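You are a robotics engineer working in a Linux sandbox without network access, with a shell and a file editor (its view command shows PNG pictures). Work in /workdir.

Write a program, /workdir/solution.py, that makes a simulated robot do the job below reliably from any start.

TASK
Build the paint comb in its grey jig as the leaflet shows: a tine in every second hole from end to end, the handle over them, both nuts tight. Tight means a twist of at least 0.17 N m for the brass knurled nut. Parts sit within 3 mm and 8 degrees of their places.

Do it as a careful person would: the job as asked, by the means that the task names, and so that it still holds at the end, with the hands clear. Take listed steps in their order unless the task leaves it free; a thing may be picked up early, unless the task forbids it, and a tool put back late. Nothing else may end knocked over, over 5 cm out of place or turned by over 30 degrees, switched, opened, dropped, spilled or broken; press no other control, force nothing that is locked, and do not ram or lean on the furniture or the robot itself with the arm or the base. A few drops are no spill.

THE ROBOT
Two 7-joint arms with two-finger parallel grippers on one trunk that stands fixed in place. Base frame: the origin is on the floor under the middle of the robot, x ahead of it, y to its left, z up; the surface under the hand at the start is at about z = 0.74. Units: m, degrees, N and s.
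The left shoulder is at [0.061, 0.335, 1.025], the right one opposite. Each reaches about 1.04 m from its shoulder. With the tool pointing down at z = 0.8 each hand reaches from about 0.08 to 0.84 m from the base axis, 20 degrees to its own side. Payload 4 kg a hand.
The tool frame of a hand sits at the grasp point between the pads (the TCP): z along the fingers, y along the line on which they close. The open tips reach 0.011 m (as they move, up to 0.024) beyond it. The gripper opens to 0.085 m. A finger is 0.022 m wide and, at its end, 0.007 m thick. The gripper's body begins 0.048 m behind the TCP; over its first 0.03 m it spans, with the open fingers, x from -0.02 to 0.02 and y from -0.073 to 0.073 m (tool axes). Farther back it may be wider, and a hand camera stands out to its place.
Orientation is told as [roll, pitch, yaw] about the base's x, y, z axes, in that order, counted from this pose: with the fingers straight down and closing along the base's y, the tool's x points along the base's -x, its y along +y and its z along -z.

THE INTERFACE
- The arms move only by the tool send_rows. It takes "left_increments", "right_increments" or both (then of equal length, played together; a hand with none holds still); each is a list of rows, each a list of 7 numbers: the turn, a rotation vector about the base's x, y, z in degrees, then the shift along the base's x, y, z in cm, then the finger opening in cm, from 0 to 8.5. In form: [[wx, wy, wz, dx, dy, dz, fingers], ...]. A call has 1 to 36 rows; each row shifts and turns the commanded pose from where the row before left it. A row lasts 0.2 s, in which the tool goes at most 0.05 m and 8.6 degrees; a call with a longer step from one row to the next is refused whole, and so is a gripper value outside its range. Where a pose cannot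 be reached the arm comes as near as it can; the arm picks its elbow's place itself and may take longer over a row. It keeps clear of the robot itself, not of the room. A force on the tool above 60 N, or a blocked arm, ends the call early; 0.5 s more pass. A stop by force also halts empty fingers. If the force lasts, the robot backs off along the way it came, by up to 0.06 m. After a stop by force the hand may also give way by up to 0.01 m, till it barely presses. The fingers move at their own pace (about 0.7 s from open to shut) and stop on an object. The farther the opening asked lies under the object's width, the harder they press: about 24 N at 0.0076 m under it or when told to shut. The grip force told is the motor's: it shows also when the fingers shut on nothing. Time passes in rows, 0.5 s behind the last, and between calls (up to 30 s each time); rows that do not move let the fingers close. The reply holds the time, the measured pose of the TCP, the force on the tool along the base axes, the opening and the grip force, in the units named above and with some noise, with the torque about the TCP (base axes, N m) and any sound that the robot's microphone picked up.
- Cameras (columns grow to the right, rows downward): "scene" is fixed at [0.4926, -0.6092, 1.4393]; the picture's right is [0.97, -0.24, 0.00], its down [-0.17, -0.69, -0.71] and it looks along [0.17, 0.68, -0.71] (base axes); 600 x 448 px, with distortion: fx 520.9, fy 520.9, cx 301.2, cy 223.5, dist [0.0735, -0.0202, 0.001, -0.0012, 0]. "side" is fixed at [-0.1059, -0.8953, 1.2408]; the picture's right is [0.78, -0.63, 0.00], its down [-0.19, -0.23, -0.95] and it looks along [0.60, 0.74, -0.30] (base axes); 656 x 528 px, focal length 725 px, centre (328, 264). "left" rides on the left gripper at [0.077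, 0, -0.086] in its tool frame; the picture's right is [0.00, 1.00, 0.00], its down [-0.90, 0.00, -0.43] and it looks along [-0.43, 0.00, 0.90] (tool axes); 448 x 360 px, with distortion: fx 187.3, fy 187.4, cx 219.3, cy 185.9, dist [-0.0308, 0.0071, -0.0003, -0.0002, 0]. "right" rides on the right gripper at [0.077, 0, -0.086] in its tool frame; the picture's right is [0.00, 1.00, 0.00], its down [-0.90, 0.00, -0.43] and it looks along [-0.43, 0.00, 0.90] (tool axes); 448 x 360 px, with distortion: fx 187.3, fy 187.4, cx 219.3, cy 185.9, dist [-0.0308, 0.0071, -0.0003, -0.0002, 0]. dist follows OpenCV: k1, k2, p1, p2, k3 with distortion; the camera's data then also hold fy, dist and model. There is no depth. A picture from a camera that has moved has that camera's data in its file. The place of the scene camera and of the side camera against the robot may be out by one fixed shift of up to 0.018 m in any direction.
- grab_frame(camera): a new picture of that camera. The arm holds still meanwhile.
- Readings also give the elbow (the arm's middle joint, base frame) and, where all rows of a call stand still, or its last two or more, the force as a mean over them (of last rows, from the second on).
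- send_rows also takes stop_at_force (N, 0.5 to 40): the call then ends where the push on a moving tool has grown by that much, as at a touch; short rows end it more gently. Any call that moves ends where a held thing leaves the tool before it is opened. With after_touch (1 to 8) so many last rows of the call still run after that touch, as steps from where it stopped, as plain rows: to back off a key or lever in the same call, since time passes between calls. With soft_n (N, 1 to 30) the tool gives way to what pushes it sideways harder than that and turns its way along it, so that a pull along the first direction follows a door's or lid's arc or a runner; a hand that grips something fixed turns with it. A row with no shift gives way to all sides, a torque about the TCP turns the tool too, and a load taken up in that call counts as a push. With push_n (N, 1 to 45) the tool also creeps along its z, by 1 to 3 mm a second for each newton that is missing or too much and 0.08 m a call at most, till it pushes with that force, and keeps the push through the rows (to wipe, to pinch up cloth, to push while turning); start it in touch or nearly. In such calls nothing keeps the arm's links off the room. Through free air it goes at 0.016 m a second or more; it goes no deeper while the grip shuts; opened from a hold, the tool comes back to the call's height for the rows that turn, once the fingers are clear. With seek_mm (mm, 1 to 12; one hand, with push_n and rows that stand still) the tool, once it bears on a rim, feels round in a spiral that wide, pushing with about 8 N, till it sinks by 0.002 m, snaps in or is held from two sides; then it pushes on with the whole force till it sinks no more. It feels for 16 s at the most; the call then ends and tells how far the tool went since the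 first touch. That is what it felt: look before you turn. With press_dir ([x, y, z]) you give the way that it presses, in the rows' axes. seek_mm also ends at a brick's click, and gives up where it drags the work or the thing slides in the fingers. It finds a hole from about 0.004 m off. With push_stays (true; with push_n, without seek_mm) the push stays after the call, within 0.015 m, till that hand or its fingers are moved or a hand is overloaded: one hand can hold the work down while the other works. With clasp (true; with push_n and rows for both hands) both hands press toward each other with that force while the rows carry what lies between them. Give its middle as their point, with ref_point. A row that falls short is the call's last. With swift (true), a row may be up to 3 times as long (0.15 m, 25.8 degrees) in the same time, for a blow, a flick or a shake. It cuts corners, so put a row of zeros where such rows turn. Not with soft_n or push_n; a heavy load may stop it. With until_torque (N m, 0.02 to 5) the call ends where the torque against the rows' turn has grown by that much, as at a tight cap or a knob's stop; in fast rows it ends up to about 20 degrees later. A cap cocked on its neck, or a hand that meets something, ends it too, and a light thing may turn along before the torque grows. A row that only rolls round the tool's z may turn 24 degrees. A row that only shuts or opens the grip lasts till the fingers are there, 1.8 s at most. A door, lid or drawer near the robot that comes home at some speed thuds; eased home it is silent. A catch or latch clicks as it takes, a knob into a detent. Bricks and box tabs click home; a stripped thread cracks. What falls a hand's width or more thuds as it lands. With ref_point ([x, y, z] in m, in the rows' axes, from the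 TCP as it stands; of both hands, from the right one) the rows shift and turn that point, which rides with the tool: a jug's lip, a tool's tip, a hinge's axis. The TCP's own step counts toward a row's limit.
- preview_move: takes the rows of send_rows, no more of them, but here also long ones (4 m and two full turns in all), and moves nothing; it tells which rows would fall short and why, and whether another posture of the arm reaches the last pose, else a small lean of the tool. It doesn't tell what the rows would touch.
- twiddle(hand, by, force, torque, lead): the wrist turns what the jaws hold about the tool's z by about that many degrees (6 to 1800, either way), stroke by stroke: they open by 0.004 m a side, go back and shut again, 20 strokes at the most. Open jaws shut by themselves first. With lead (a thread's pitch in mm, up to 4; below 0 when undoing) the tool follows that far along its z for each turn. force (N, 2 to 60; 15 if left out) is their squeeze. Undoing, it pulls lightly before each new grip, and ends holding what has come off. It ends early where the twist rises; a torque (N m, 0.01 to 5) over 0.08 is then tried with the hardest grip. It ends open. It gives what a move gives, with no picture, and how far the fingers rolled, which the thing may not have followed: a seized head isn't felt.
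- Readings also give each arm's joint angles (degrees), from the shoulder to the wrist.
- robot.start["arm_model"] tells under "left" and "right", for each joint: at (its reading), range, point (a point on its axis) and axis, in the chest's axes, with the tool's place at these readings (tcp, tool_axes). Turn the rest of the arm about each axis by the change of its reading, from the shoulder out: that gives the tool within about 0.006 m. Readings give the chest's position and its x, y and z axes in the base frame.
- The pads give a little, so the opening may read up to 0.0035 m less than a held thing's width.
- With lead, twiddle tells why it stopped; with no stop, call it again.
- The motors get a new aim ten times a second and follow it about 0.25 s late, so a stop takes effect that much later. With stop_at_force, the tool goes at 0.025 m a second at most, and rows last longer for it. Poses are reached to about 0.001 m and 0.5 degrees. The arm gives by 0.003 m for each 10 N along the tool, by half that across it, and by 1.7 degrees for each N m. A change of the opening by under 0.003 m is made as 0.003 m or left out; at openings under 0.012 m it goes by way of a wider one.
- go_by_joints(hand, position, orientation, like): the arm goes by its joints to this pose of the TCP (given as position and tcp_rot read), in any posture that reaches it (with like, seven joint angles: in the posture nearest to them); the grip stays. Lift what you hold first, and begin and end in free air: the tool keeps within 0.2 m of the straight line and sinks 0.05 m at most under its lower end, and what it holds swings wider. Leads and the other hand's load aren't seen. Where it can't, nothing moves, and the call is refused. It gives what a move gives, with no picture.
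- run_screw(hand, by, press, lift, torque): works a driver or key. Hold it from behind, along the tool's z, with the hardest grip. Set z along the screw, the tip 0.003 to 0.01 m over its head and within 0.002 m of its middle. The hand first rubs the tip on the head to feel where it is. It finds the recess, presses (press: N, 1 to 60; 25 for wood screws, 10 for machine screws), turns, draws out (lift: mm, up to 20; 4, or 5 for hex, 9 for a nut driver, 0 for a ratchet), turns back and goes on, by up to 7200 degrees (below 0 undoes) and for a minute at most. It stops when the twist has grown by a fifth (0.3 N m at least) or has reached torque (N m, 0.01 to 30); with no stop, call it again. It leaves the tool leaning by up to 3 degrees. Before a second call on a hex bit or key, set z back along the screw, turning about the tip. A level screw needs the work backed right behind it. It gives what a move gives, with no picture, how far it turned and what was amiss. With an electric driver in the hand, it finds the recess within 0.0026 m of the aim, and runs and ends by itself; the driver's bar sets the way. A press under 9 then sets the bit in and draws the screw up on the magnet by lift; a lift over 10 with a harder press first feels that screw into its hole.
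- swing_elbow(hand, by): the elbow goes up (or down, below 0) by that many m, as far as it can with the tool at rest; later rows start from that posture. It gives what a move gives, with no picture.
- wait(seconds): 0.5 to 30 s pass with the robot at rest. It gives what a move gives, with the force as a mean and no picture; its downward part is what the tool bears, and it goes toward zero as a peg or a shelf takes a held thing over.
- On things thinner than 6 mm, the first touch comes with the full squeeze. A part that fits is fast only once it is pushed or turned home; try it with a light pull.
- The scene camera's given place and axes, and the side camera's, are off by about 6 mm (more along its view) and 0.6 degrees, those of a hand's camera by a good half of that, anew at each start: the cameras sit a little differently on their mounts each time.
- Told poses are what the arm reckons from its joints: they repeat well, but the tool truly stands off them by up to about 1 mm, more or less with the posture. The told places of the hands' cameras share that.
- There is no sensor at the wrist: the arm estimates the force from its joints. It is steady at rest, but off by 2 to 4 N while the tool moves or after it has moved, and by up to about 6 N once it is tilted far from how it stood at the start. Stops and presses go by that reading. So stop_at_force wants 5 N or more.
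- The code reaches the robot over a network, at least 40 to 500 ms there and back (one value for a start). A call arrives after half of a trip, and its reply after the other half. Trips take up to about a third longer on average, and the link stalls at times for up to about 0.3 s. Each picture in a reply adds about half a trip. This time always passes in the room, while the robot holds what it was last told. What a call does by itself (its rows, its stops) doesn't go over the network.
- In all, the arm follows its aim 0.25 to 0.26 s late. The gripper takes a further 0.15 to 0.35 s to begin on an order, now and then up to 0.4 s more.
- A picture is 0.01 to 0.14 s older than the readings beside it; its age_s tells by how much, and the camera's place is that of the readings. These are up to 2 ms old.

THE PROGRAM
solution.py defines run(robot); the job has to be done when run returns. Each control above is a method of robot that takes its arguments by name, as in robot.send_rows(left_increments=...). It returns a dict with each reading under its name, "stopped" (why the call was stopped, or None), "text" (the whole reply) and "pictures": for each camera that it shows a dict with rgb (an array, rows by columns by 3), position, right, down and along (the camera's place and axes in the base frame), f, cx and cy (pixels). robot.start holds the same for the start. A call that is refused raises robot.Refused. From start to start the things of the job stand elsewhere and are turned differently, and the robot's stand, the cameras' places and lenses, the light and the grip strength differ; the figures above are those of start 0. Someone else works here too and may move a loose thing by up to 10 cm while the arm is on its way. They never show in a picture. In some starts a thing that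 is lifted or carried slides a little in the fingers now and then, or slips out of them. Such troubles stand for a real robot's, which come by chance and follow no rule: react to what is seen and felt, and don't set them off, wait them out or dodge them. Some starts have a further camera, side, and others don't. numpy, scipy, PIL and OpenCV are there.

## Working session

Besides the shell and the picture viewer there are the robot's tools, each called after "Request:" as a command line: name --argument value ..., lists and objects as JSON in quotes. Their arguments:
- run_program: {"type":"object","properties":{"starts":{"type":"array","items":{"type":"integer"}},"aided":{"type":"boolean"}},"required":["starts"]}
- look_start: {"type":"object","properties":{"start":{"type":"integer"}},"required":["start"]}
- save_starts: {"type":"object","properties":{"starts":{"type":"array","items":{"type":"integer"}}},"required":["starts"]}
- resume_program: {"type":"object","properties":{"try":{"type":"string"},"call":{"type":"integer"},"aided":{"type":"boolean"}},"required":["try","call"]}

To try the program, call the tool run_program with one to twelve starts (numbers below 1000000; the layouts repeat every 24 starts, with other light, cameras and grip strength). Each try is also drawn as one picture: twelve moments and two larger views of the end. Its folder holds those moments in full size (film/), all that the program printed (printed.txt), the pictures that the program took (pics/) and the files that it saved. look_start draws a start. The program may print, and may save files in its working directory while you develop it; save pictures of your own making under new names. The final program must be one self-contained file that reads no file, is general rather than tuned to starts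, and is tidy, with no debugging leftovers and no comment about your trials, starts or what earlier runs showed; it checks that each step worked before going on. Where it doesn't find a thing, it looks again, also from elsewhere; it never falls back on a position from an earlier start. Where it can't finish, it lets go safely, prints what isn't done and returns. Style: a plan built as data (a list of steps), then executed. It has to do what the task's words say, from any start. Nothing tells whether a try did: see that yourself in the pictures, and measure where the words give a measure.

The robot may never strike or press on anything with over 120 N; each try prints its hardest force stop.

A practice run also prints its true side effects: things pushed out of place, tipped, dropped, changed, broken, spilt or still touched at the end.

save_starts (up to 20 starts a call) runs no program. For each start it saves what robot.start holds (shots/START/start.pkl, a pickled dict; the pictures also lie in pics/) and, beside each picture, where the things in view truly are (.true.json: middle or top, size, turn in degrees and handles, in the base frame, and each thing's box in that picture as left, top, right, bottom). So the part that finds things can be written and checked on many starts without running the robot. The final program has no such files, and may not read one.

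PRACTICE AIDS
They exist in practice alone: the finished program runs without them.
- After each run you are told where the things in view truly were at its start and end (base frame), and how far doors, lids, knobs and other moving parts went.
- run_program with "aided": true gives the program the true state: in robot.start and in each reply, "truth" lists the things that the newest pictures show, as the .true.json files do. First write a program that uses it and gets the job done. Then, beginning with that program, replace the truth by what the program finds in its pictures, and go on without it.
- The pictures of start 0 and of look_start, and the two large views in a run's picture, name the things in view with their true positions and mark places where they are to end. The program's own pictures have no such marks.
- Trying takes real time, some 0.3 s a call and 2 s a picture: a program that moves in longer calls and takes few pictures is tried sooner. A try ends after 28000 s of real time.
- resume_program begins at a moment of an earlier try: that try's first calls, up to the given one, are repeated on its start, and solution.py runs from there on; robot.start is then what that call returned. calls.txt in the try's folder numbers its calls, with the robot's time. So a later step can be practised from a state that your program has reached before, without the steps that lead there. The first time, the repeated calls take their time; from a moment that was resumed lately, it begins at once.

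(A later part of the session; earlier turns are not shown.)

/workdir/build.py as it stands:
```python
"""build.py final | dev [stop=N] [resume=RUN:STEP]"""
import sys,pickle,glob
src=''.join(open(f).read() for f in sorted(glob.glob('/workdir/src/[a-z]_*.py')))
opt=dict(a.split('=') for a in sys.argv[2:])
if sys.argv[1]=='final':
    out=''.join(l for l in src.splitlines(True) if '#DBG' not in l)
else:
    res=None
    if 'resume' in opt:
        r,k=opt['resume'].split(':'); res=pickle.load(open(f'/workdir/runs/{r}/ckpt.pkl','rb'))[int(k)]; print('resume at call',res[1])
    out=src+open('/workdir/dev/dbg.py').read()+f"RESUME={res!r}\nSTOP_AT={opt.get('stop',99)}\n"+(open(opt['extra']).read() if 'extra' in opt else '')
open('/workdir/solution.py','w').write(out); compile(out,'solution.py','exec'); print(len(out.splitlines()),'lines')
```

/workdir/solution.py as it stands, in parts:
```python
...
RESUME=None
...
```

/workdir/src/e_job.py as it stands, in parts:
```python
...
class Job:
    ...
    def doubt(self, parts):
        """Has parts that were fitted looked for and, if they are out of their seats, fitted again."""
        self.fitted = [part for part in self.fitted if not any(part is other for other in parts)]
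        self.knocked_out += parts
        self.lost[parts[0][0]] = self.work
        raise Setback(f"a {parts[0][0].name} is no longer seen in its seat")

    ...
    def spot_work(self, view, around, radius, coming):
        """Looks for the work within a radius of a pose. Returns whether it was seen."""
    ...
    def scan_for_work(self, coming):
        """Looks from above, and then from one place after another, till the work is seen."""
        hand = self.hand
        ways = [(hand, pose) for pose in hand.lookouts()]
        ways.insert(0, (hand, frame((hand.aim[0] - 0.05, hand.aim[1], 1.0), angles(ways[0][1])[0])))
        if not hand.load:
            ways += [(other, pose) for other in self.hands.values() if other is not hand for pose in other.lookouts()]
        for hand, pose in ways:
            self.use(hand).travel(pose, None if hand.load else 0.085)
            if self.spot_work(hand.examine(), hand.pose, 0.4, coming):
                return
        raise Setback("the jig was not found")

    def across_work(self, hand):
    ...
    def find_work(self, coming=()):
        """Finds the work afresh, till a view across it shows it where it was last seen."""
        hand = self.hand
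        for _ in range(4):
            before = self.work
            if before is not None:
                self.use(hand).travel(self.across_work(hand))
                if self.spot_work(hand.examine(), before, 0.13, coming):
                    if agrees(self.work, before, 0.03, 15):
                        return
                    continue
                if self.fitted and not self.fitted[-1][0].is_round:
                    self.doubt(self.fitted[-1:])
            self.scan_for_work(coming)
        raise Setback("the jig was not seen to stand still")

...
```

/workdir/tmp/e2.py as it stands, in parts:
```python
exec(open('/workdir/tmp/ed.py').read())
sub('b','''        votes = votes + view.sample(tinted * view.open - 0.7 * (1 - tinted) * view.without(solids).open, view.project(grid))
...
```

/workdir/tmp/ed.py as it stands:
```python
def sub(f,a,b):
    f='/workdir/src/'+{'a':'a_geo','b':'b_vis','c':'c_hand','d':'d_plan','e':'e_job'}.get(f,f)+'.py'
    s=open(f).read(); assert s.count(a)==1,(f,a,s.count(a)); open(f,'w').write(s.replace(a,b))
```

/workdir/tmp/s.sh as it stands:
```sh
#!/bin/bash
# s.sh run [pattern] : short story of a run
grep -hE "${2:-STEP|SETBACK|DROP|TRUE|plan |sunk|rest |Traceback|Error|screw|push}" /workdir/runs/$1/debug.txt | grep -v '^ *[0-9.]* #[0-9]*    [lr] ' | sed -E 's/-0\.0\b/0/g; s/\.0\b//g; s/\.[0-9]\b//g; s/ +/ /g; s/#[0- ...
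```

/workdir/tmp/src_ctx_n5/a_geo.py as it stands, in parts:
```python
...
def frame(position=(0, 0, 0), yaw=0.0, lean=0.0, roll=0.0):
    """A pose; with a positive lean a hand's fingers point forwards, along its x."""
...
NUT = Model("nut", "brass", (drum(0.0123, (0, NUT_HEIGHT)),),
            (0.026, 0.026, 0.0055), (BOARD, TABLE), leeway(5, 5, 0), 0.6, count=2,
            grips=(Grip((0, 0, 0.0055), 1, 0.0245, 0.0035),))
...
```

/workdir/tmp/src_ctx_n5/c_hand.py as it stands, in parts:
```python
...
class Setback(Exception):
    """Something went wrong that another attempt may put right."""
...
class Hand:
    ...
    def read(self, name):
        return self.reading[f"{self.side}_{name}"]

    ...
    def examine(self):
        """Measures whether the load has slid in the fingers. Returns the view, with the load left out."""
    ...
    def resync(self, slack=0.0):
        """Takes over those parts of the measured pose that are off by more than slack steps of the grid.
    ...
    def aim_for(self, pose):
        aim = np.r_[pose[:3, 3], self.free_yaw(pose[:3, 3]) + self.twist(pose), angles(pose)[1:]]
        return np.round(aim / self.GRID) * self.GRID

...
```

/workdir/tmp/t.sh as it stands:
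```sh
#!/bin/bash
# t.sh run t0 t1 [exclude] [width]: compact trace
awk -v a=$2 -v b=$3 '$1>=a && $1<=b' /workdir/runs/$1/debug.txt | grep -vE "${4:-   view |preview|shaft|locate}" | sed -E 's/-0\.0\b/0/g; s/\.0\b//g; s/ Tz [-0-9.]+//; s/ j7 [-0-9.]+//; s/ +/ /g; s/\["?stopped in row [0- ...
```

```bash
cd /workdir; cat tmp/ed.py; cat > tmp/e1.py <<'EOF'
exec(open('tmp/ed.py').read())
sub('e','''        """Looks from above, and then from one place after another, till the work is seen."""''','''        """Looks from above, and then from one place after another. Returns whether the work was seen."""''')
sub('e','''            if self.spot_work(hand.examine(), hand.pose, 0.4, coming):
                return
        raise Setback("the jig was not found")
''','''            if self.spot_work(hand.examine(), hand.pose, 0.4, coming):
                return True
        return False
''')
sub('e','''                if self.fitted and not self.fitted[-1][0].is_round:
                    self.doubt(self.fitted[-1:])
            self.scan_for_work(coming)
        raise Setback''','''            if not self.scan_for_work(coming):
                break
        if self.fitted and not self.fitted[-1][0].is_round:
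            self.doubt(self.fitted[-1:])
        raise Setback''')
EOF
python tmp/e1.py; bash tmp/t.sh 055_start1220 392 450 | head -60; sed -n 225,256p runs/055_start1220/calls.txt | cut -c1-150
```

```text
def sub(f,a,b):
    f='/workdir/src/'+{'a':'a_geo','b':'b_vis','c':'c_hand','d':'d_plan','e':'e_job'}.get(f,f)+'.py'
    s=open(f).read(); assert s.count(a)==1,(f,a,s.count(a)); open(f,'w').write(s.replace(a,b))
 393.3 #228 l 4 (400.2 316.7 809.1|90.2 -64 0.3) e[-0.8 -0.3 0.1 0.2 0 -0.2] F [-1 -3 -0] w 0.0325 0.2 
 397.6 #229 l 18 (329.6 168.6 890.4|23 0 -0.3) e[-0.4 -0.4 0.4 0 0 -0.3] F [0 -1 2] w 0.0851 0.1 
 401.2 #231 l 13 (427.9 128.7 889.8|112.9 -0.3 -0.1) e[-0.1 -0.3 -0.2 -0.1 -0.3 -0.1] F [-0 -0 -0] w 0.0851 0.1 
 404.8 #233 l 13 (467.4 228.3 890.2|-157 0 -0.2) e[-0.6 0.3 0.2 0 0 -0.2] F [0 -1 0] w 0.0851 0.1 
 408.4 #235 l 13 (369.5 267.3 890.2|-67.1 -0.3 -0.2) e[-0.5 -0.7 0.2 -0.1 -0.3 -0.2] F [0 -3 0] w 0.0851 0 
 408.4 #236 stock nut [(399.2 200.3 740|0 0 0), (625.2 -174.4 749|0 0 0)] 
 408.4 #236 plan nut (399.2 200.3 740|0 0 0) 2.4 (left, (399.2 200.3 766.4|165 0 0), (0, 0, 0.0055))
 414.1 #237 l 21 (398.2 199.3 870.1|165 -0.2 -0.2) e[-0.8 -0.7 0.1 0 -0.2 -0.2] F [0 0 0] w 0.038 0 
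 414.1 #238 sighted nut (396.8 200.6 740|165 0 0) 0.45 off (2.4 0.4 0|0 0 0)
 415.9 #239 l 4 (395.7 200.4 800.9|165 -0.2 -0.2) e[-1.3 -0.6 -0.1 0 -0.2 -0.2] F [-0 0 1] w 0.038 0 
 417.1 #240 l 3 (397.1 200.7 800.9|165 -0.2 -0.2) e[0.1 -0.3 -0.1 0 -0.2 -0.2] F [-0 0 2] w 0.038 0 
 419.6 #241 l 9 (397.5 200.3 766.1|165 -0.2 -0.2) e[0.5 -0.7 0.1 0 -0.2 -0.2] F [-0 -1 1] w 0.038 0 6 
 419.6 #242 sighted nut (398.8 200.3 740|165 0 0) 0.89 off (-2 -0.3 0|0 0 0)
 421.3 #243 l 1 (397.6 200.2 766.4|165 -0.2 -0.2) e[0.6 -0.8 0.4 0 -0.2 -0.2] F [-0 -1 1] w 0.0249 22.3 
 422.6 #244 l 3 (397 200.5 800.8|165 -0.3 -0.2) e[0 -0.5 -0.2 0 -0.3 -0.2] F [1 -1 -1] w 0.0249 22.2 
 425.9 #245 l 13 (654.2 292.1 879.2|179.9 -0.1 0) e[0.2 -0.9 0.2 -0.1 -0.1 0] F [-0 -1 -0] w 0.0249 22.5 
 425.9 #246 held nut (0 0.6 0.4|0 0 0) 0.88 abs (-1 0.6 -26|0 0.2 0)
 428.4 #247 l 7 (627.6 198.2 949.5|179.9 -0.1 0) e[-0.4 -0.8 -0.5 -0.1 -0.1 0] F [-0 -1 -1] w 0.0249 22.3 
 428.4 #248 held nut (0 -0.6 -0.1|0 0 0) 1 abs (-1 -0.1 -26.5|0 0.2 0)
 434.7 #249 l 21 (578.3 198.3 999.3|27.4 -0.2 -0.3) e[0.3 -0.7 -0.7 -0.1 -0.2 -0.3] F [0 -0 -0] w 0.0249 22.1 
 434.7 #250 held nut (0 0 -2.1|0 0 0) 1 abs (-1 -0.1 -28.5|0 0.2 0)
 434.7 #250 work (679.9 192.7 792|-89.2 0 0) 0.64 0.7 (0.4 20.8 0|6.8 0 0)
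 434.7 #250 work (679.5 200.2 792|-89.1 0 0) 0.68 0.5 (-10.9 -1.2 0|2.9 0 0)
 434.7 #250 work (679.7 200.1 792|-89.7 0 0) 0.65 0.32 (-1.2 1.7 0|0.1 0 0)
 434.7 #250 work (679.8 200 792|-89.8 0 0) 0.66 0.33 (-7.2 0 0|-0.5 0 0)
 434.7 #250 work (679.6 200 792|-89.8 0 0) 0.65 0.32 (0.2 0.1 0|-0.8 0 0)
 441 #251 l 21 (630.1 199.6 949.6|179.7 -0.1 -0.4) e[1.1 -0.4 -0.4 -0.3 -0.1 -0.4] F [-0 -1 0] w 0.0249 22.4 
 441 #252 held nut (0 0 2.3|0 0 0) 0.96 abs (-1 -0.1 -26.2|0 0.2 0)
 446.7 #253 l 21 (580.5 200.4 999.7|27.3 0 0) e[1.5 0.4 -0.3 -0.2 0 0] F [-0 -0 -0] w 0.0148 0.1 [heard: thud, stopped in row 20 (left hand): the held
 446.7 #253 SETBACK set the first nut on its stud the nut slipped out of the fingers 
 448.8 #254 l 7 (514.5 162.1 890.2|30.1 0 -0.2) e[-0.5 0.1 0.2 -0.4 0 -0.2] F [-1 -1 0] w 0.0851 0.1 
225 388.9 s send_rows
226 390.1 s send_rows
227 391.8 s send_rows
228 393.3 s send_rows
229 397.6 s send_rows
230 397.8 s grab_frame
231 401.2 s send_rows
232 401.4 s grab_frame
233 404.8 s send_rows
234 405.0 s grab_frame
235 408.4 s send_rows
236 408.6 s grab_frame
237 414.1 s send_rows
238 414.2 s grab_frame
239 415.9 s send_rows
240 417.1 s send_rows
241 419.6 s send_rows
242 419.9 s grab_frame
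243 421.3 s send_rows
244 422.6 s send_rows
245 425.9 s send_rows
246 426.1 s grab_frame
247 428.4 s send_rows
248 428.6 s grab_frame
249 434.7 s send_rows
250 434.9 s grab_frame
251 441.0 s send_rows
252 441.2 s grab_frame
253 446.7 s send_rows
254 448.8 s send_rows
255 449.0 s grab_frame
256 452.4 s send_rows
```

```bash
cd /workdir; cat > dev/cocklab.py <<'EOF'

# ---- cocked handle lab
_ck0=checkpoint
def checkpoint(job,number,name):
    r=_ck0(job,number,name)
    if r and number==RESUME[0]:
        _S['calls']=236
        rd=job.robot.send_rows(left_increments=[[0,0,0,0,0,0,8.5]])
        for h in job.hands.values():
            h.reading=rd; h.opening=0.085; h.load=None; h.aim=h.aim_for(h.pose); h.resync()
        job.hand=job.hands['left']
        job.loose[NUT]=[frame((0.3992,0.2003,0.740)),frame((0.6252,-0.1744,0.749))]
    return r
EOF
python build.py dev resume=055_start1220:10 extra=dev/cocklab.py
```

```text
resume at call 172
1935 lines
```

Request:
resume_program --try "055_start1220" --call 236

```text
start 1220: the program ran to its end; ended at 1707 s after 643 calls; force stops 0; side effects: none; picture: runs/056_start1220/film.png
truly, at the start (base frame, m): grey comb jig middle [0.678, 0.2, 0.77], turned -90.0 degrees; drilled comb bar middle [0.685, 0.404, 0.772], turned 21.0 degrees; green-headed tine middle [0.571, -0.086, 0.78], turned -87.0 degrees; green-headed tine middle [0.621, -0.084, 0.78], turned -87.0 degrees; green-headed tine middle [0.671, -0.082, 0.78], turned -87.0 degrees; green-headed tine middle [0.721, -0.08, 0.78], turned -87.0 degrees; green-headed tine middle [0.771, -0.077, 0.78], turned -87.0 degrees; teal comb handle middle [0.673, 0.572, 0.771], turned -156.0 degrees; brass knurled nut middle [0.625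, -0.174, 0.754], turned -87.0 degrees; brass knurled nut middle [0.725, -0.169, 0.754], turned -87.0 degrees; comb tine board middle [0.673, -0.127, 0.769], turned -87.0 degrees; comb bar board middle [0.653, 0.494, 0.744], turned -79.0 degrees
truly, at the end (base frame, m): grey comb jig middle [0.682, 0.215, 0.77], turned -90.0 degrees; drilled comb bar middle [0.682, 0.215, 0.815], turned -90.0 degrees; green-headed tine middle [0.682, 0.145, 0.789], turned 166.0 degrees; green-headed tine middle [0.681, 0.215, 0.789], turned -76.0 degrees; green-headed tine middle [0.683, 0.284, 0.789], turned 102.0 degrees; green-headed tine middle [0.682, 0.25, 0.789], turned -49.0 degrees; green-headed tine middle [0.681, 0.18, 0.789], turned -137.0 degrees; teal comb handle middle [0.682, 0.214, 0.83], turned -90.0 degrees; brass knurled nut middle [0.683, 0.309, 0.832], turned 6.0 degrees; brass knurled nut middle [0.681, 0.121, 0.832], turned 11.0 degrees; comb bar board middle [0.653, 0.494, 0.744], turned -79.0 degrees
set the first nut on its stud: the nut is not where it was seen
set the first nut on its stud: the nut slipped out of the fingers
set the first nut on its stud: the nut slipped out of the fingers
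set the first nut on its stud: the left arm was stopped: stopped in row 12 (left hand): the arm was blocked (hand on something outside); the commanded pose is now the measured one
set the first nut on its stud: a handle is no longer seen in its seat
set the first nut on its stud: the nut was laid down for a better grip
set the first nut on its stud: the nut slipped out of the fingers
set the first nut on its stud: the nut was laid down for a better grip
set the first nut on its stud: the nut slipped out of the fingers
set the second nut on its stud: the nut is not where it was seen
set the second nut on its stud: the nut is not seen in its seat
set the second nut on its stud: the nut was laid down for a better grip
set the second nut on its stud: the nut was laid down for a better grip
The comb is built.
```

```bash
cd /workdir; bash tmp/s.sh 056_start1220 "STEP|SETBACK|plan |sunk|rest |stock|screw" 170 | head -70
```

```text
 0 STEP 10 set the first nut on its stud
 409 plan nut (399 200 740|0 0 0) 2 (left, (399 200 766|165 0 0))
 414 !! the nut is not where it was seen 
 430 stock nut [(399 200 740|0 0 0), (625 -174 749|0 0 0)] 
 430 plan nut (399 200 740|0 0 0) 2 (left, (399 200 766|165 0 0))
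 468 !! the nut slipped 
 482 stock nut [(625 -174 749|0 0 0)] 
 497 stock nut [(609 190 740|-152 84 -174), (625 -174 749|0 0 0)] vague
 511 stock nut [(625 -174 749|0 0 0)] 
 526 stock nut [(607 189 752|-166 87 -160), (625 -174 749|0 0 0)] vague
 540 stock nut [(625 -174 749|0 0 0)] 
 555 stock nut [(625 -174 749|0 0 0)] vaguevague
 570 stock nut [(625 -174 749|0 0 0)] 
 586 stock nut [(625 -174 749|0 0 0), (598 183 751|-126 85 -23)] vague
 600 stock nut [(625 -174 749|0 0 0)] 
 616 stock nut [(625 -174 749|0 0 0)] 
 616 plan nut (625 -174 749|0 0 0) 13 (left, (623 -172 776|135 -10 0))
 633 !! the nut slipped 
 649 stock nut [(633 -25 749|0 0 0)] vague
 663 stock nut [(633 -25 749|0 0 0)] 
 678 stock nut [(634 -25 749|0 0 0)] vague
 693 stock nut [(634 -25 749|0 0 0)] 
 709 stock nut [(634 -25 749|0 0 0), (608 188 752|-162 86 -168)] vague
 723 stock nut [(634 -25 749|0 0 0)] 
 738 stock nut [(601 185 739|-177 78 27), (634 -25 749|0 0 0)] vague
 753 stock nut [(634 -25 749|0 0 0)] 
 767 stock nut [(609 189 752|-140 78 179), (634 -25 749|0 0 0)] vague
 781 stock nut [(634 -25 749|0 0 0)] 
 781 plan nut (634 -25 749|0 0 0) 3 (left, (634 -25 775|120 0 0))
 800 !! the left arm was stopped: stopped in row 12 (left hand): the arm was blocked (hand on something outside); the commanded pose is now the measured one 
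 827 SETBACK set the first nut on its stud a handle is no longer seen in its seat 
 834 rest (400 200 740|180 0 0) (398 199 768|180 0 0)
 857 stock nut [(400 199 740|0 0 0)] vague
 871 stock nut [(400 199 740|0 0 0), (607 189 752|136 87 -107)] 
 886 stock handle [(619 244 781|-132 -20 17)] vague
 902 stock handle [(619 244 781|-132 -20 17)] 
 902 plan handle (619 244 781|-132 -20 17) 20 (left, (597 242 827|-132 -19 17))
 947 sunk handle 1
 964 plan nut (607 189 752|136 87 -107) relay 64 (left, (600 185 776|-150 -25 0))
 981 rest (402 284 746|180 -30 0) (420 284 765|180 35 0)
 987 !! the nut was laid down for a better grip 
1005 stock nut [(400 198 740|0 0 0), (403 285 740|0 0 0)] 
1005 plan nut (403 285 740|0 0 0) 2 (left, (403 285 766|165 0 0))
1021 !! the nut slipped 
1037 stock nut [(400 198 740|0 0 0)] 
1050 stock nut [(400 199 740|0 0 0), (481 302 752|-141 84 -178)] vague
1064 stock nut [(481 302 752|-141 84 -178), (400 198 740|0 0 0)] 
1064 plan nut (481 302 752|-141 84 -178) relay 73 (left, (477 299 772|40 0 0))
1091 rest (400 281 746|-90 30 0) (400 266 759|-90 -65 0)
1100 !! the nut was laid down for a better grip 
1127 stock nut [(400 199 740|0 0 0), (375 270 740|0 0 0)] 
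1127 plan nut (400 199 740|0 0 0) 2 (left, (400 199 766|165 0 0))
1144 !! the nut slipped 
1160 stock nut [(375 270 740|0 0 0), (420 207 740|0 0 0)] 
1160 plan nut (420 207 740|0 0 0) 2 (left, (420 207 766|165 0 0))
1181 sunk nut 0
1196 STEP 11 tighten the first nut
1196 screw left 0 280
1343 STEP 12 set the second nut on its stud
1343 plan nut (375 270 740|0 0 0) 2 (left, (375 270 766|165 0 0))
1349 !! the nut is not where it was seen 
1364 stock nut [(375 270 740|0 0 0)] 
1364 plan nut (375 270 740|0 0 0) 2 (left, (375 270 766|165 0 0))
1390 sunk nut -0
1406 !! the nut is not seen in its seat 
1420 stock nut [(680 119 827|0 0 0)] 
1420 plan nut (680 119 838|0 0 180) relay 145 (left, (673 121 854|165 -40 0))
1439 rest (405 212 755|0 -85 180) (421 212 764|-180 44 0)
1446 !! the nut was laid down for a better grip 
1463 stock nut [(408 219 753|-179 83 177)] 
```

View /workdir/runs/056_start1220/film.png

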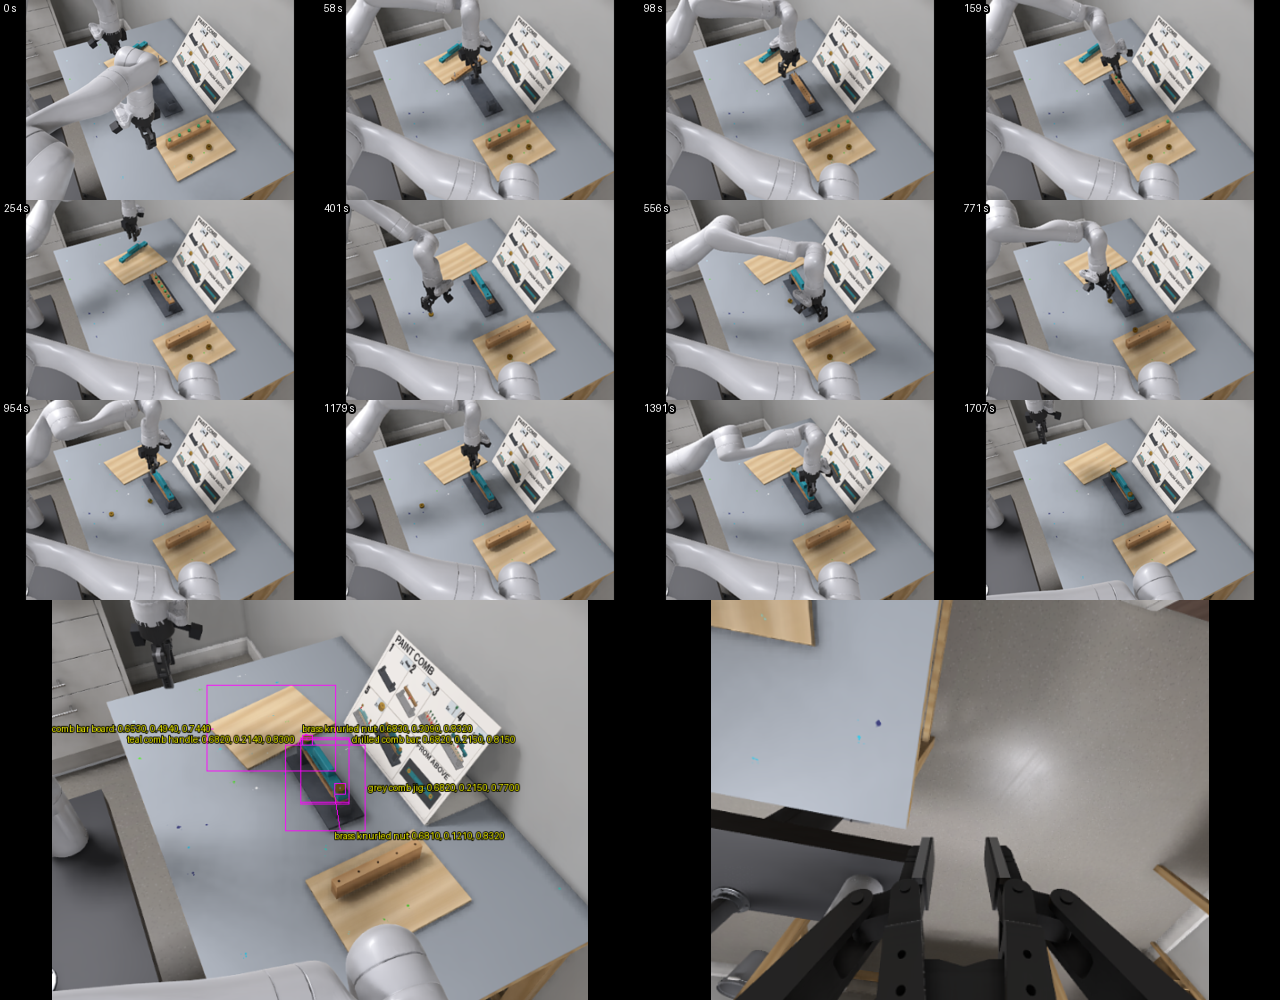

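```bash
cd /workdir; bash tmp/t.sh 056_start1220 780 830 "   view |preview|shaft|locate" 190 | head -40
```

```text
 781.5 #434 l 13 (571.5 254 890.3|-59.8 0.1 -0.2) e[0.5 -1 0.3 0.2 0.1 -0.2] F [-1 -0 -0] w 0.0851 0.1 
 781.5 #435 stock nut [(634.2 -25.6 749|0 0 0)] 
 781.5 #435 plan nut (634.2 -25.6 749|0 0 0) 3 (left, (634.2 -25.6 775.4|120 0 0), (0, 0, 0.0055))
 789.1 #436 l 27 (635.2 -27.2 870.3|120.1 0.4 -0.2) e[1.2 -1.2 0.3 0.1 0.4 -0.2] F [0 -0 -0] w 0.0384 0.1 
 789.1 #437 sighted nut (633.3 -24.1 749|120 0 0) 0.86 off (1.7 0 0|0 0 0)
 790.9 #438 l 4 (634.9 -25.1 810.5|120.1 0.4 -0.3) e[1.9 -1.1 0.5 0.1 0.4 -0.3] F [-1 -1 -0] w 0.0384 0 
 792.2 #439 l 3 (632.8 -24.2 810.8|120.1 0.4 -0.3) e[-0.2 -0.2 0.8 0.1 0.4 -0.3] F [-0 -1 -0] w 0.0384 0 
 794.7 #440 l 9 (632.7 -24.6 774.4|120.1 0.4 -0.2) e[-0.3 -0.6 -0.6 0.1 0.4 -0.2] F [-0 -1 1] w 0.0384 0 6 
 794.7 #441 sighted nut (634 -25.3 749|120 0 0) 0.87 off (-1.4 0 0|0 0 0)
 796.3 #442 l 1 (633 -24.4 774.9|120.1 0.4 -0.3) e[0 -0.4 -0.1 0.1 0.4 -0.3] F [-0 -1 1] w 0.0239 22 
 797.6 #443 l 3 (632.5 -24.1 810.2|120.1 0.4 -0.3) e[-0.5 -0.1 0.2 0.1 0.4 -0.3] F [-0.1, -2, -0.1] w 0.0239 22.7 
 800.6 #444 l 14 (672.1 171.3 917.4|173.1 -5.1 12) e[17.1 -122.7 38.4 -6.9 -5.6 12] F [-0 -2 -0] w 0.0239 22.5 [stops so far: 1, stopped in row 12 (left hand): the arm was blocked (hand on s
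 800.6 #444 SETBACK set the first nut on its stud the left arm was stopped: stopped in row 12 (left hand): the arm was blocked (hand on something outside); the commanded pose is now the meas
 802.7 #445 l 7 (654.6 294.1 878.7|179.8 0.1 -0.1) e[-0.4 0.1 -0.3 -0.2 -0.4 -0.1] F [-2 -0 -0] w 0.0239 22.6 [stops so far: 1]
 802.7 #446 held nut (0 -0.1 0.7|0 0 0) 0.95 abs (-1.5 -0.1 -25.2|0 -0.4 0)
 805.2 #447 l 7 (628.7 200.1 949.4|179.8 0.1 -0.1) e[-0.3 0.1 -0.6 -0.2 0.1 -0.1] F [-0.54, -1.21, -1] w 0.0239 23 [stops so far: 1]
 805.2 #448 held nut (0 0.1 -0.4|0 0 0) 1 abs (-1.5 0 -26.3|0 -0.4 0)
 811.4 #449 l 21 (579.7 199.7 998.7|27.4 -0.2 0) e[0.7 -0.3 -1.3 -0.1 -0.2 0] F [-0 -0 -1] w 0.0239 22.4 [stops so far: 1]
 811.4 #450 held nut (0 -0.1 -2.9|0 0 0) 1 abs (-1.5 -0.1 -28.8|0 -0.4 0)
 811.4 #450 work (612.1 246.8 792|-131.7 0 0) 0.39 0.7 (-3.2 0.4 0|0.3 0 0)
 811.4 #450 work (612.2 246.8 792|-131.8 0 0) 0.41 0.71 (0 0 0|-0.1 0 0)
 814.7 #451 l 7 (589.8 360.1 1049.1|27.4 -0.1 0) e[-0.2 0.1 -0.9 -0.1 -0.1 0] F [-0 -1 -2] w 0.0239 22.6 [stops so far: 1]
 814.7 #452 held nut (0 -0.4 0.2|0 0 0) 1 abs (-1.5 -0.5 -28.6|0 -0.4 0)
 814.7 #452 work (680.1 215.7 792|-89.5 0 0) 0.4 0.02 (-15.6 1.3 0|0.3 0 0)
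 818.6 #453 l 9 (559.8 100.2 1048.3|-0.5 -0.3 -0.3) e[-0.2 0.2 -1.7 -0.5 -0.3 -0.3] F [-0 -1 -0] w 0.0239 23.1 [stops so far: 1]
 818.6 #454 held nut (0 0.3 0.5|0 0 0) 0.86 abs (-1.5 -0.3 -28.4|0 -0.4 0)
 818.6 #454 work (608.6 240.4 792|-131.5 0 0) 0.38 0.65 (4.3 0.9 0|0.5 0 0)
 818.6 #454 work (608.6 240.3 792|-131.5 0 0) 0.37 0.66 (0.1 0.1 0|0.1 0 0)
 823.4 #455 l 15 (560.5 620.4 1048.8|54 -0.3 0) e[0.5 0.4 -1.2 -0.5 -0.3 0] F [-1 -1 -1] w 0.0239 22.2 [stops so far: 1]
 823.4 #456 held nut (0 0.2 0.8|0 0 0) 1 abs (-1.5 0 -28|0 -0.4 0)
 823.4 #456 work (681 213.9 792|-89.6 0 0) 0.44 0.01 (-13.7 2.2 0|0.2 0 0)
 823.4 #456 work (595.3 298.7 792|179.8 0 0) 0.37 0 (0.3 -1.3 0|-0.7 0 0)
 827.5 #457 l 12 (420.2 249.7 1048.7|11 -0.3 -0.3) e[0.2 -0.3 -1.3 -0.5 -0.3 -0.3] F [-1 -0 -1] w 0.0239 22 [stops so far: 1]
 827.5 #458 held nut (0 -0.6 1.4|0 0 0) 0.97 abs (-1.5 -0.7 -27.4|0 -0.4 0)
 827.5 #458 work (598.9 249.1 792|-141.5 0 0) 0.38 0.73 (-0.9 1.6 0|-1.5 0 0)
 827.5 #458 work (598.8 249.2 792|-141.6 0 0) 0.38 0.75 (0 -0.2 0|-0.2 0 0)
 827.5 #458 work (668.2 305.2 792|-142.3 0 0) 0.51 0.56 (-4.2 0.1 0|0.7 0 0)
 827.5 #458 SETBACK set the first nut on its stud a handle is no longer seen in its seat 
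```

```bash
cd /workdir; python build.py dev; cp -r src tmp/src_ctx_n6
```

```text
1922 lines
```

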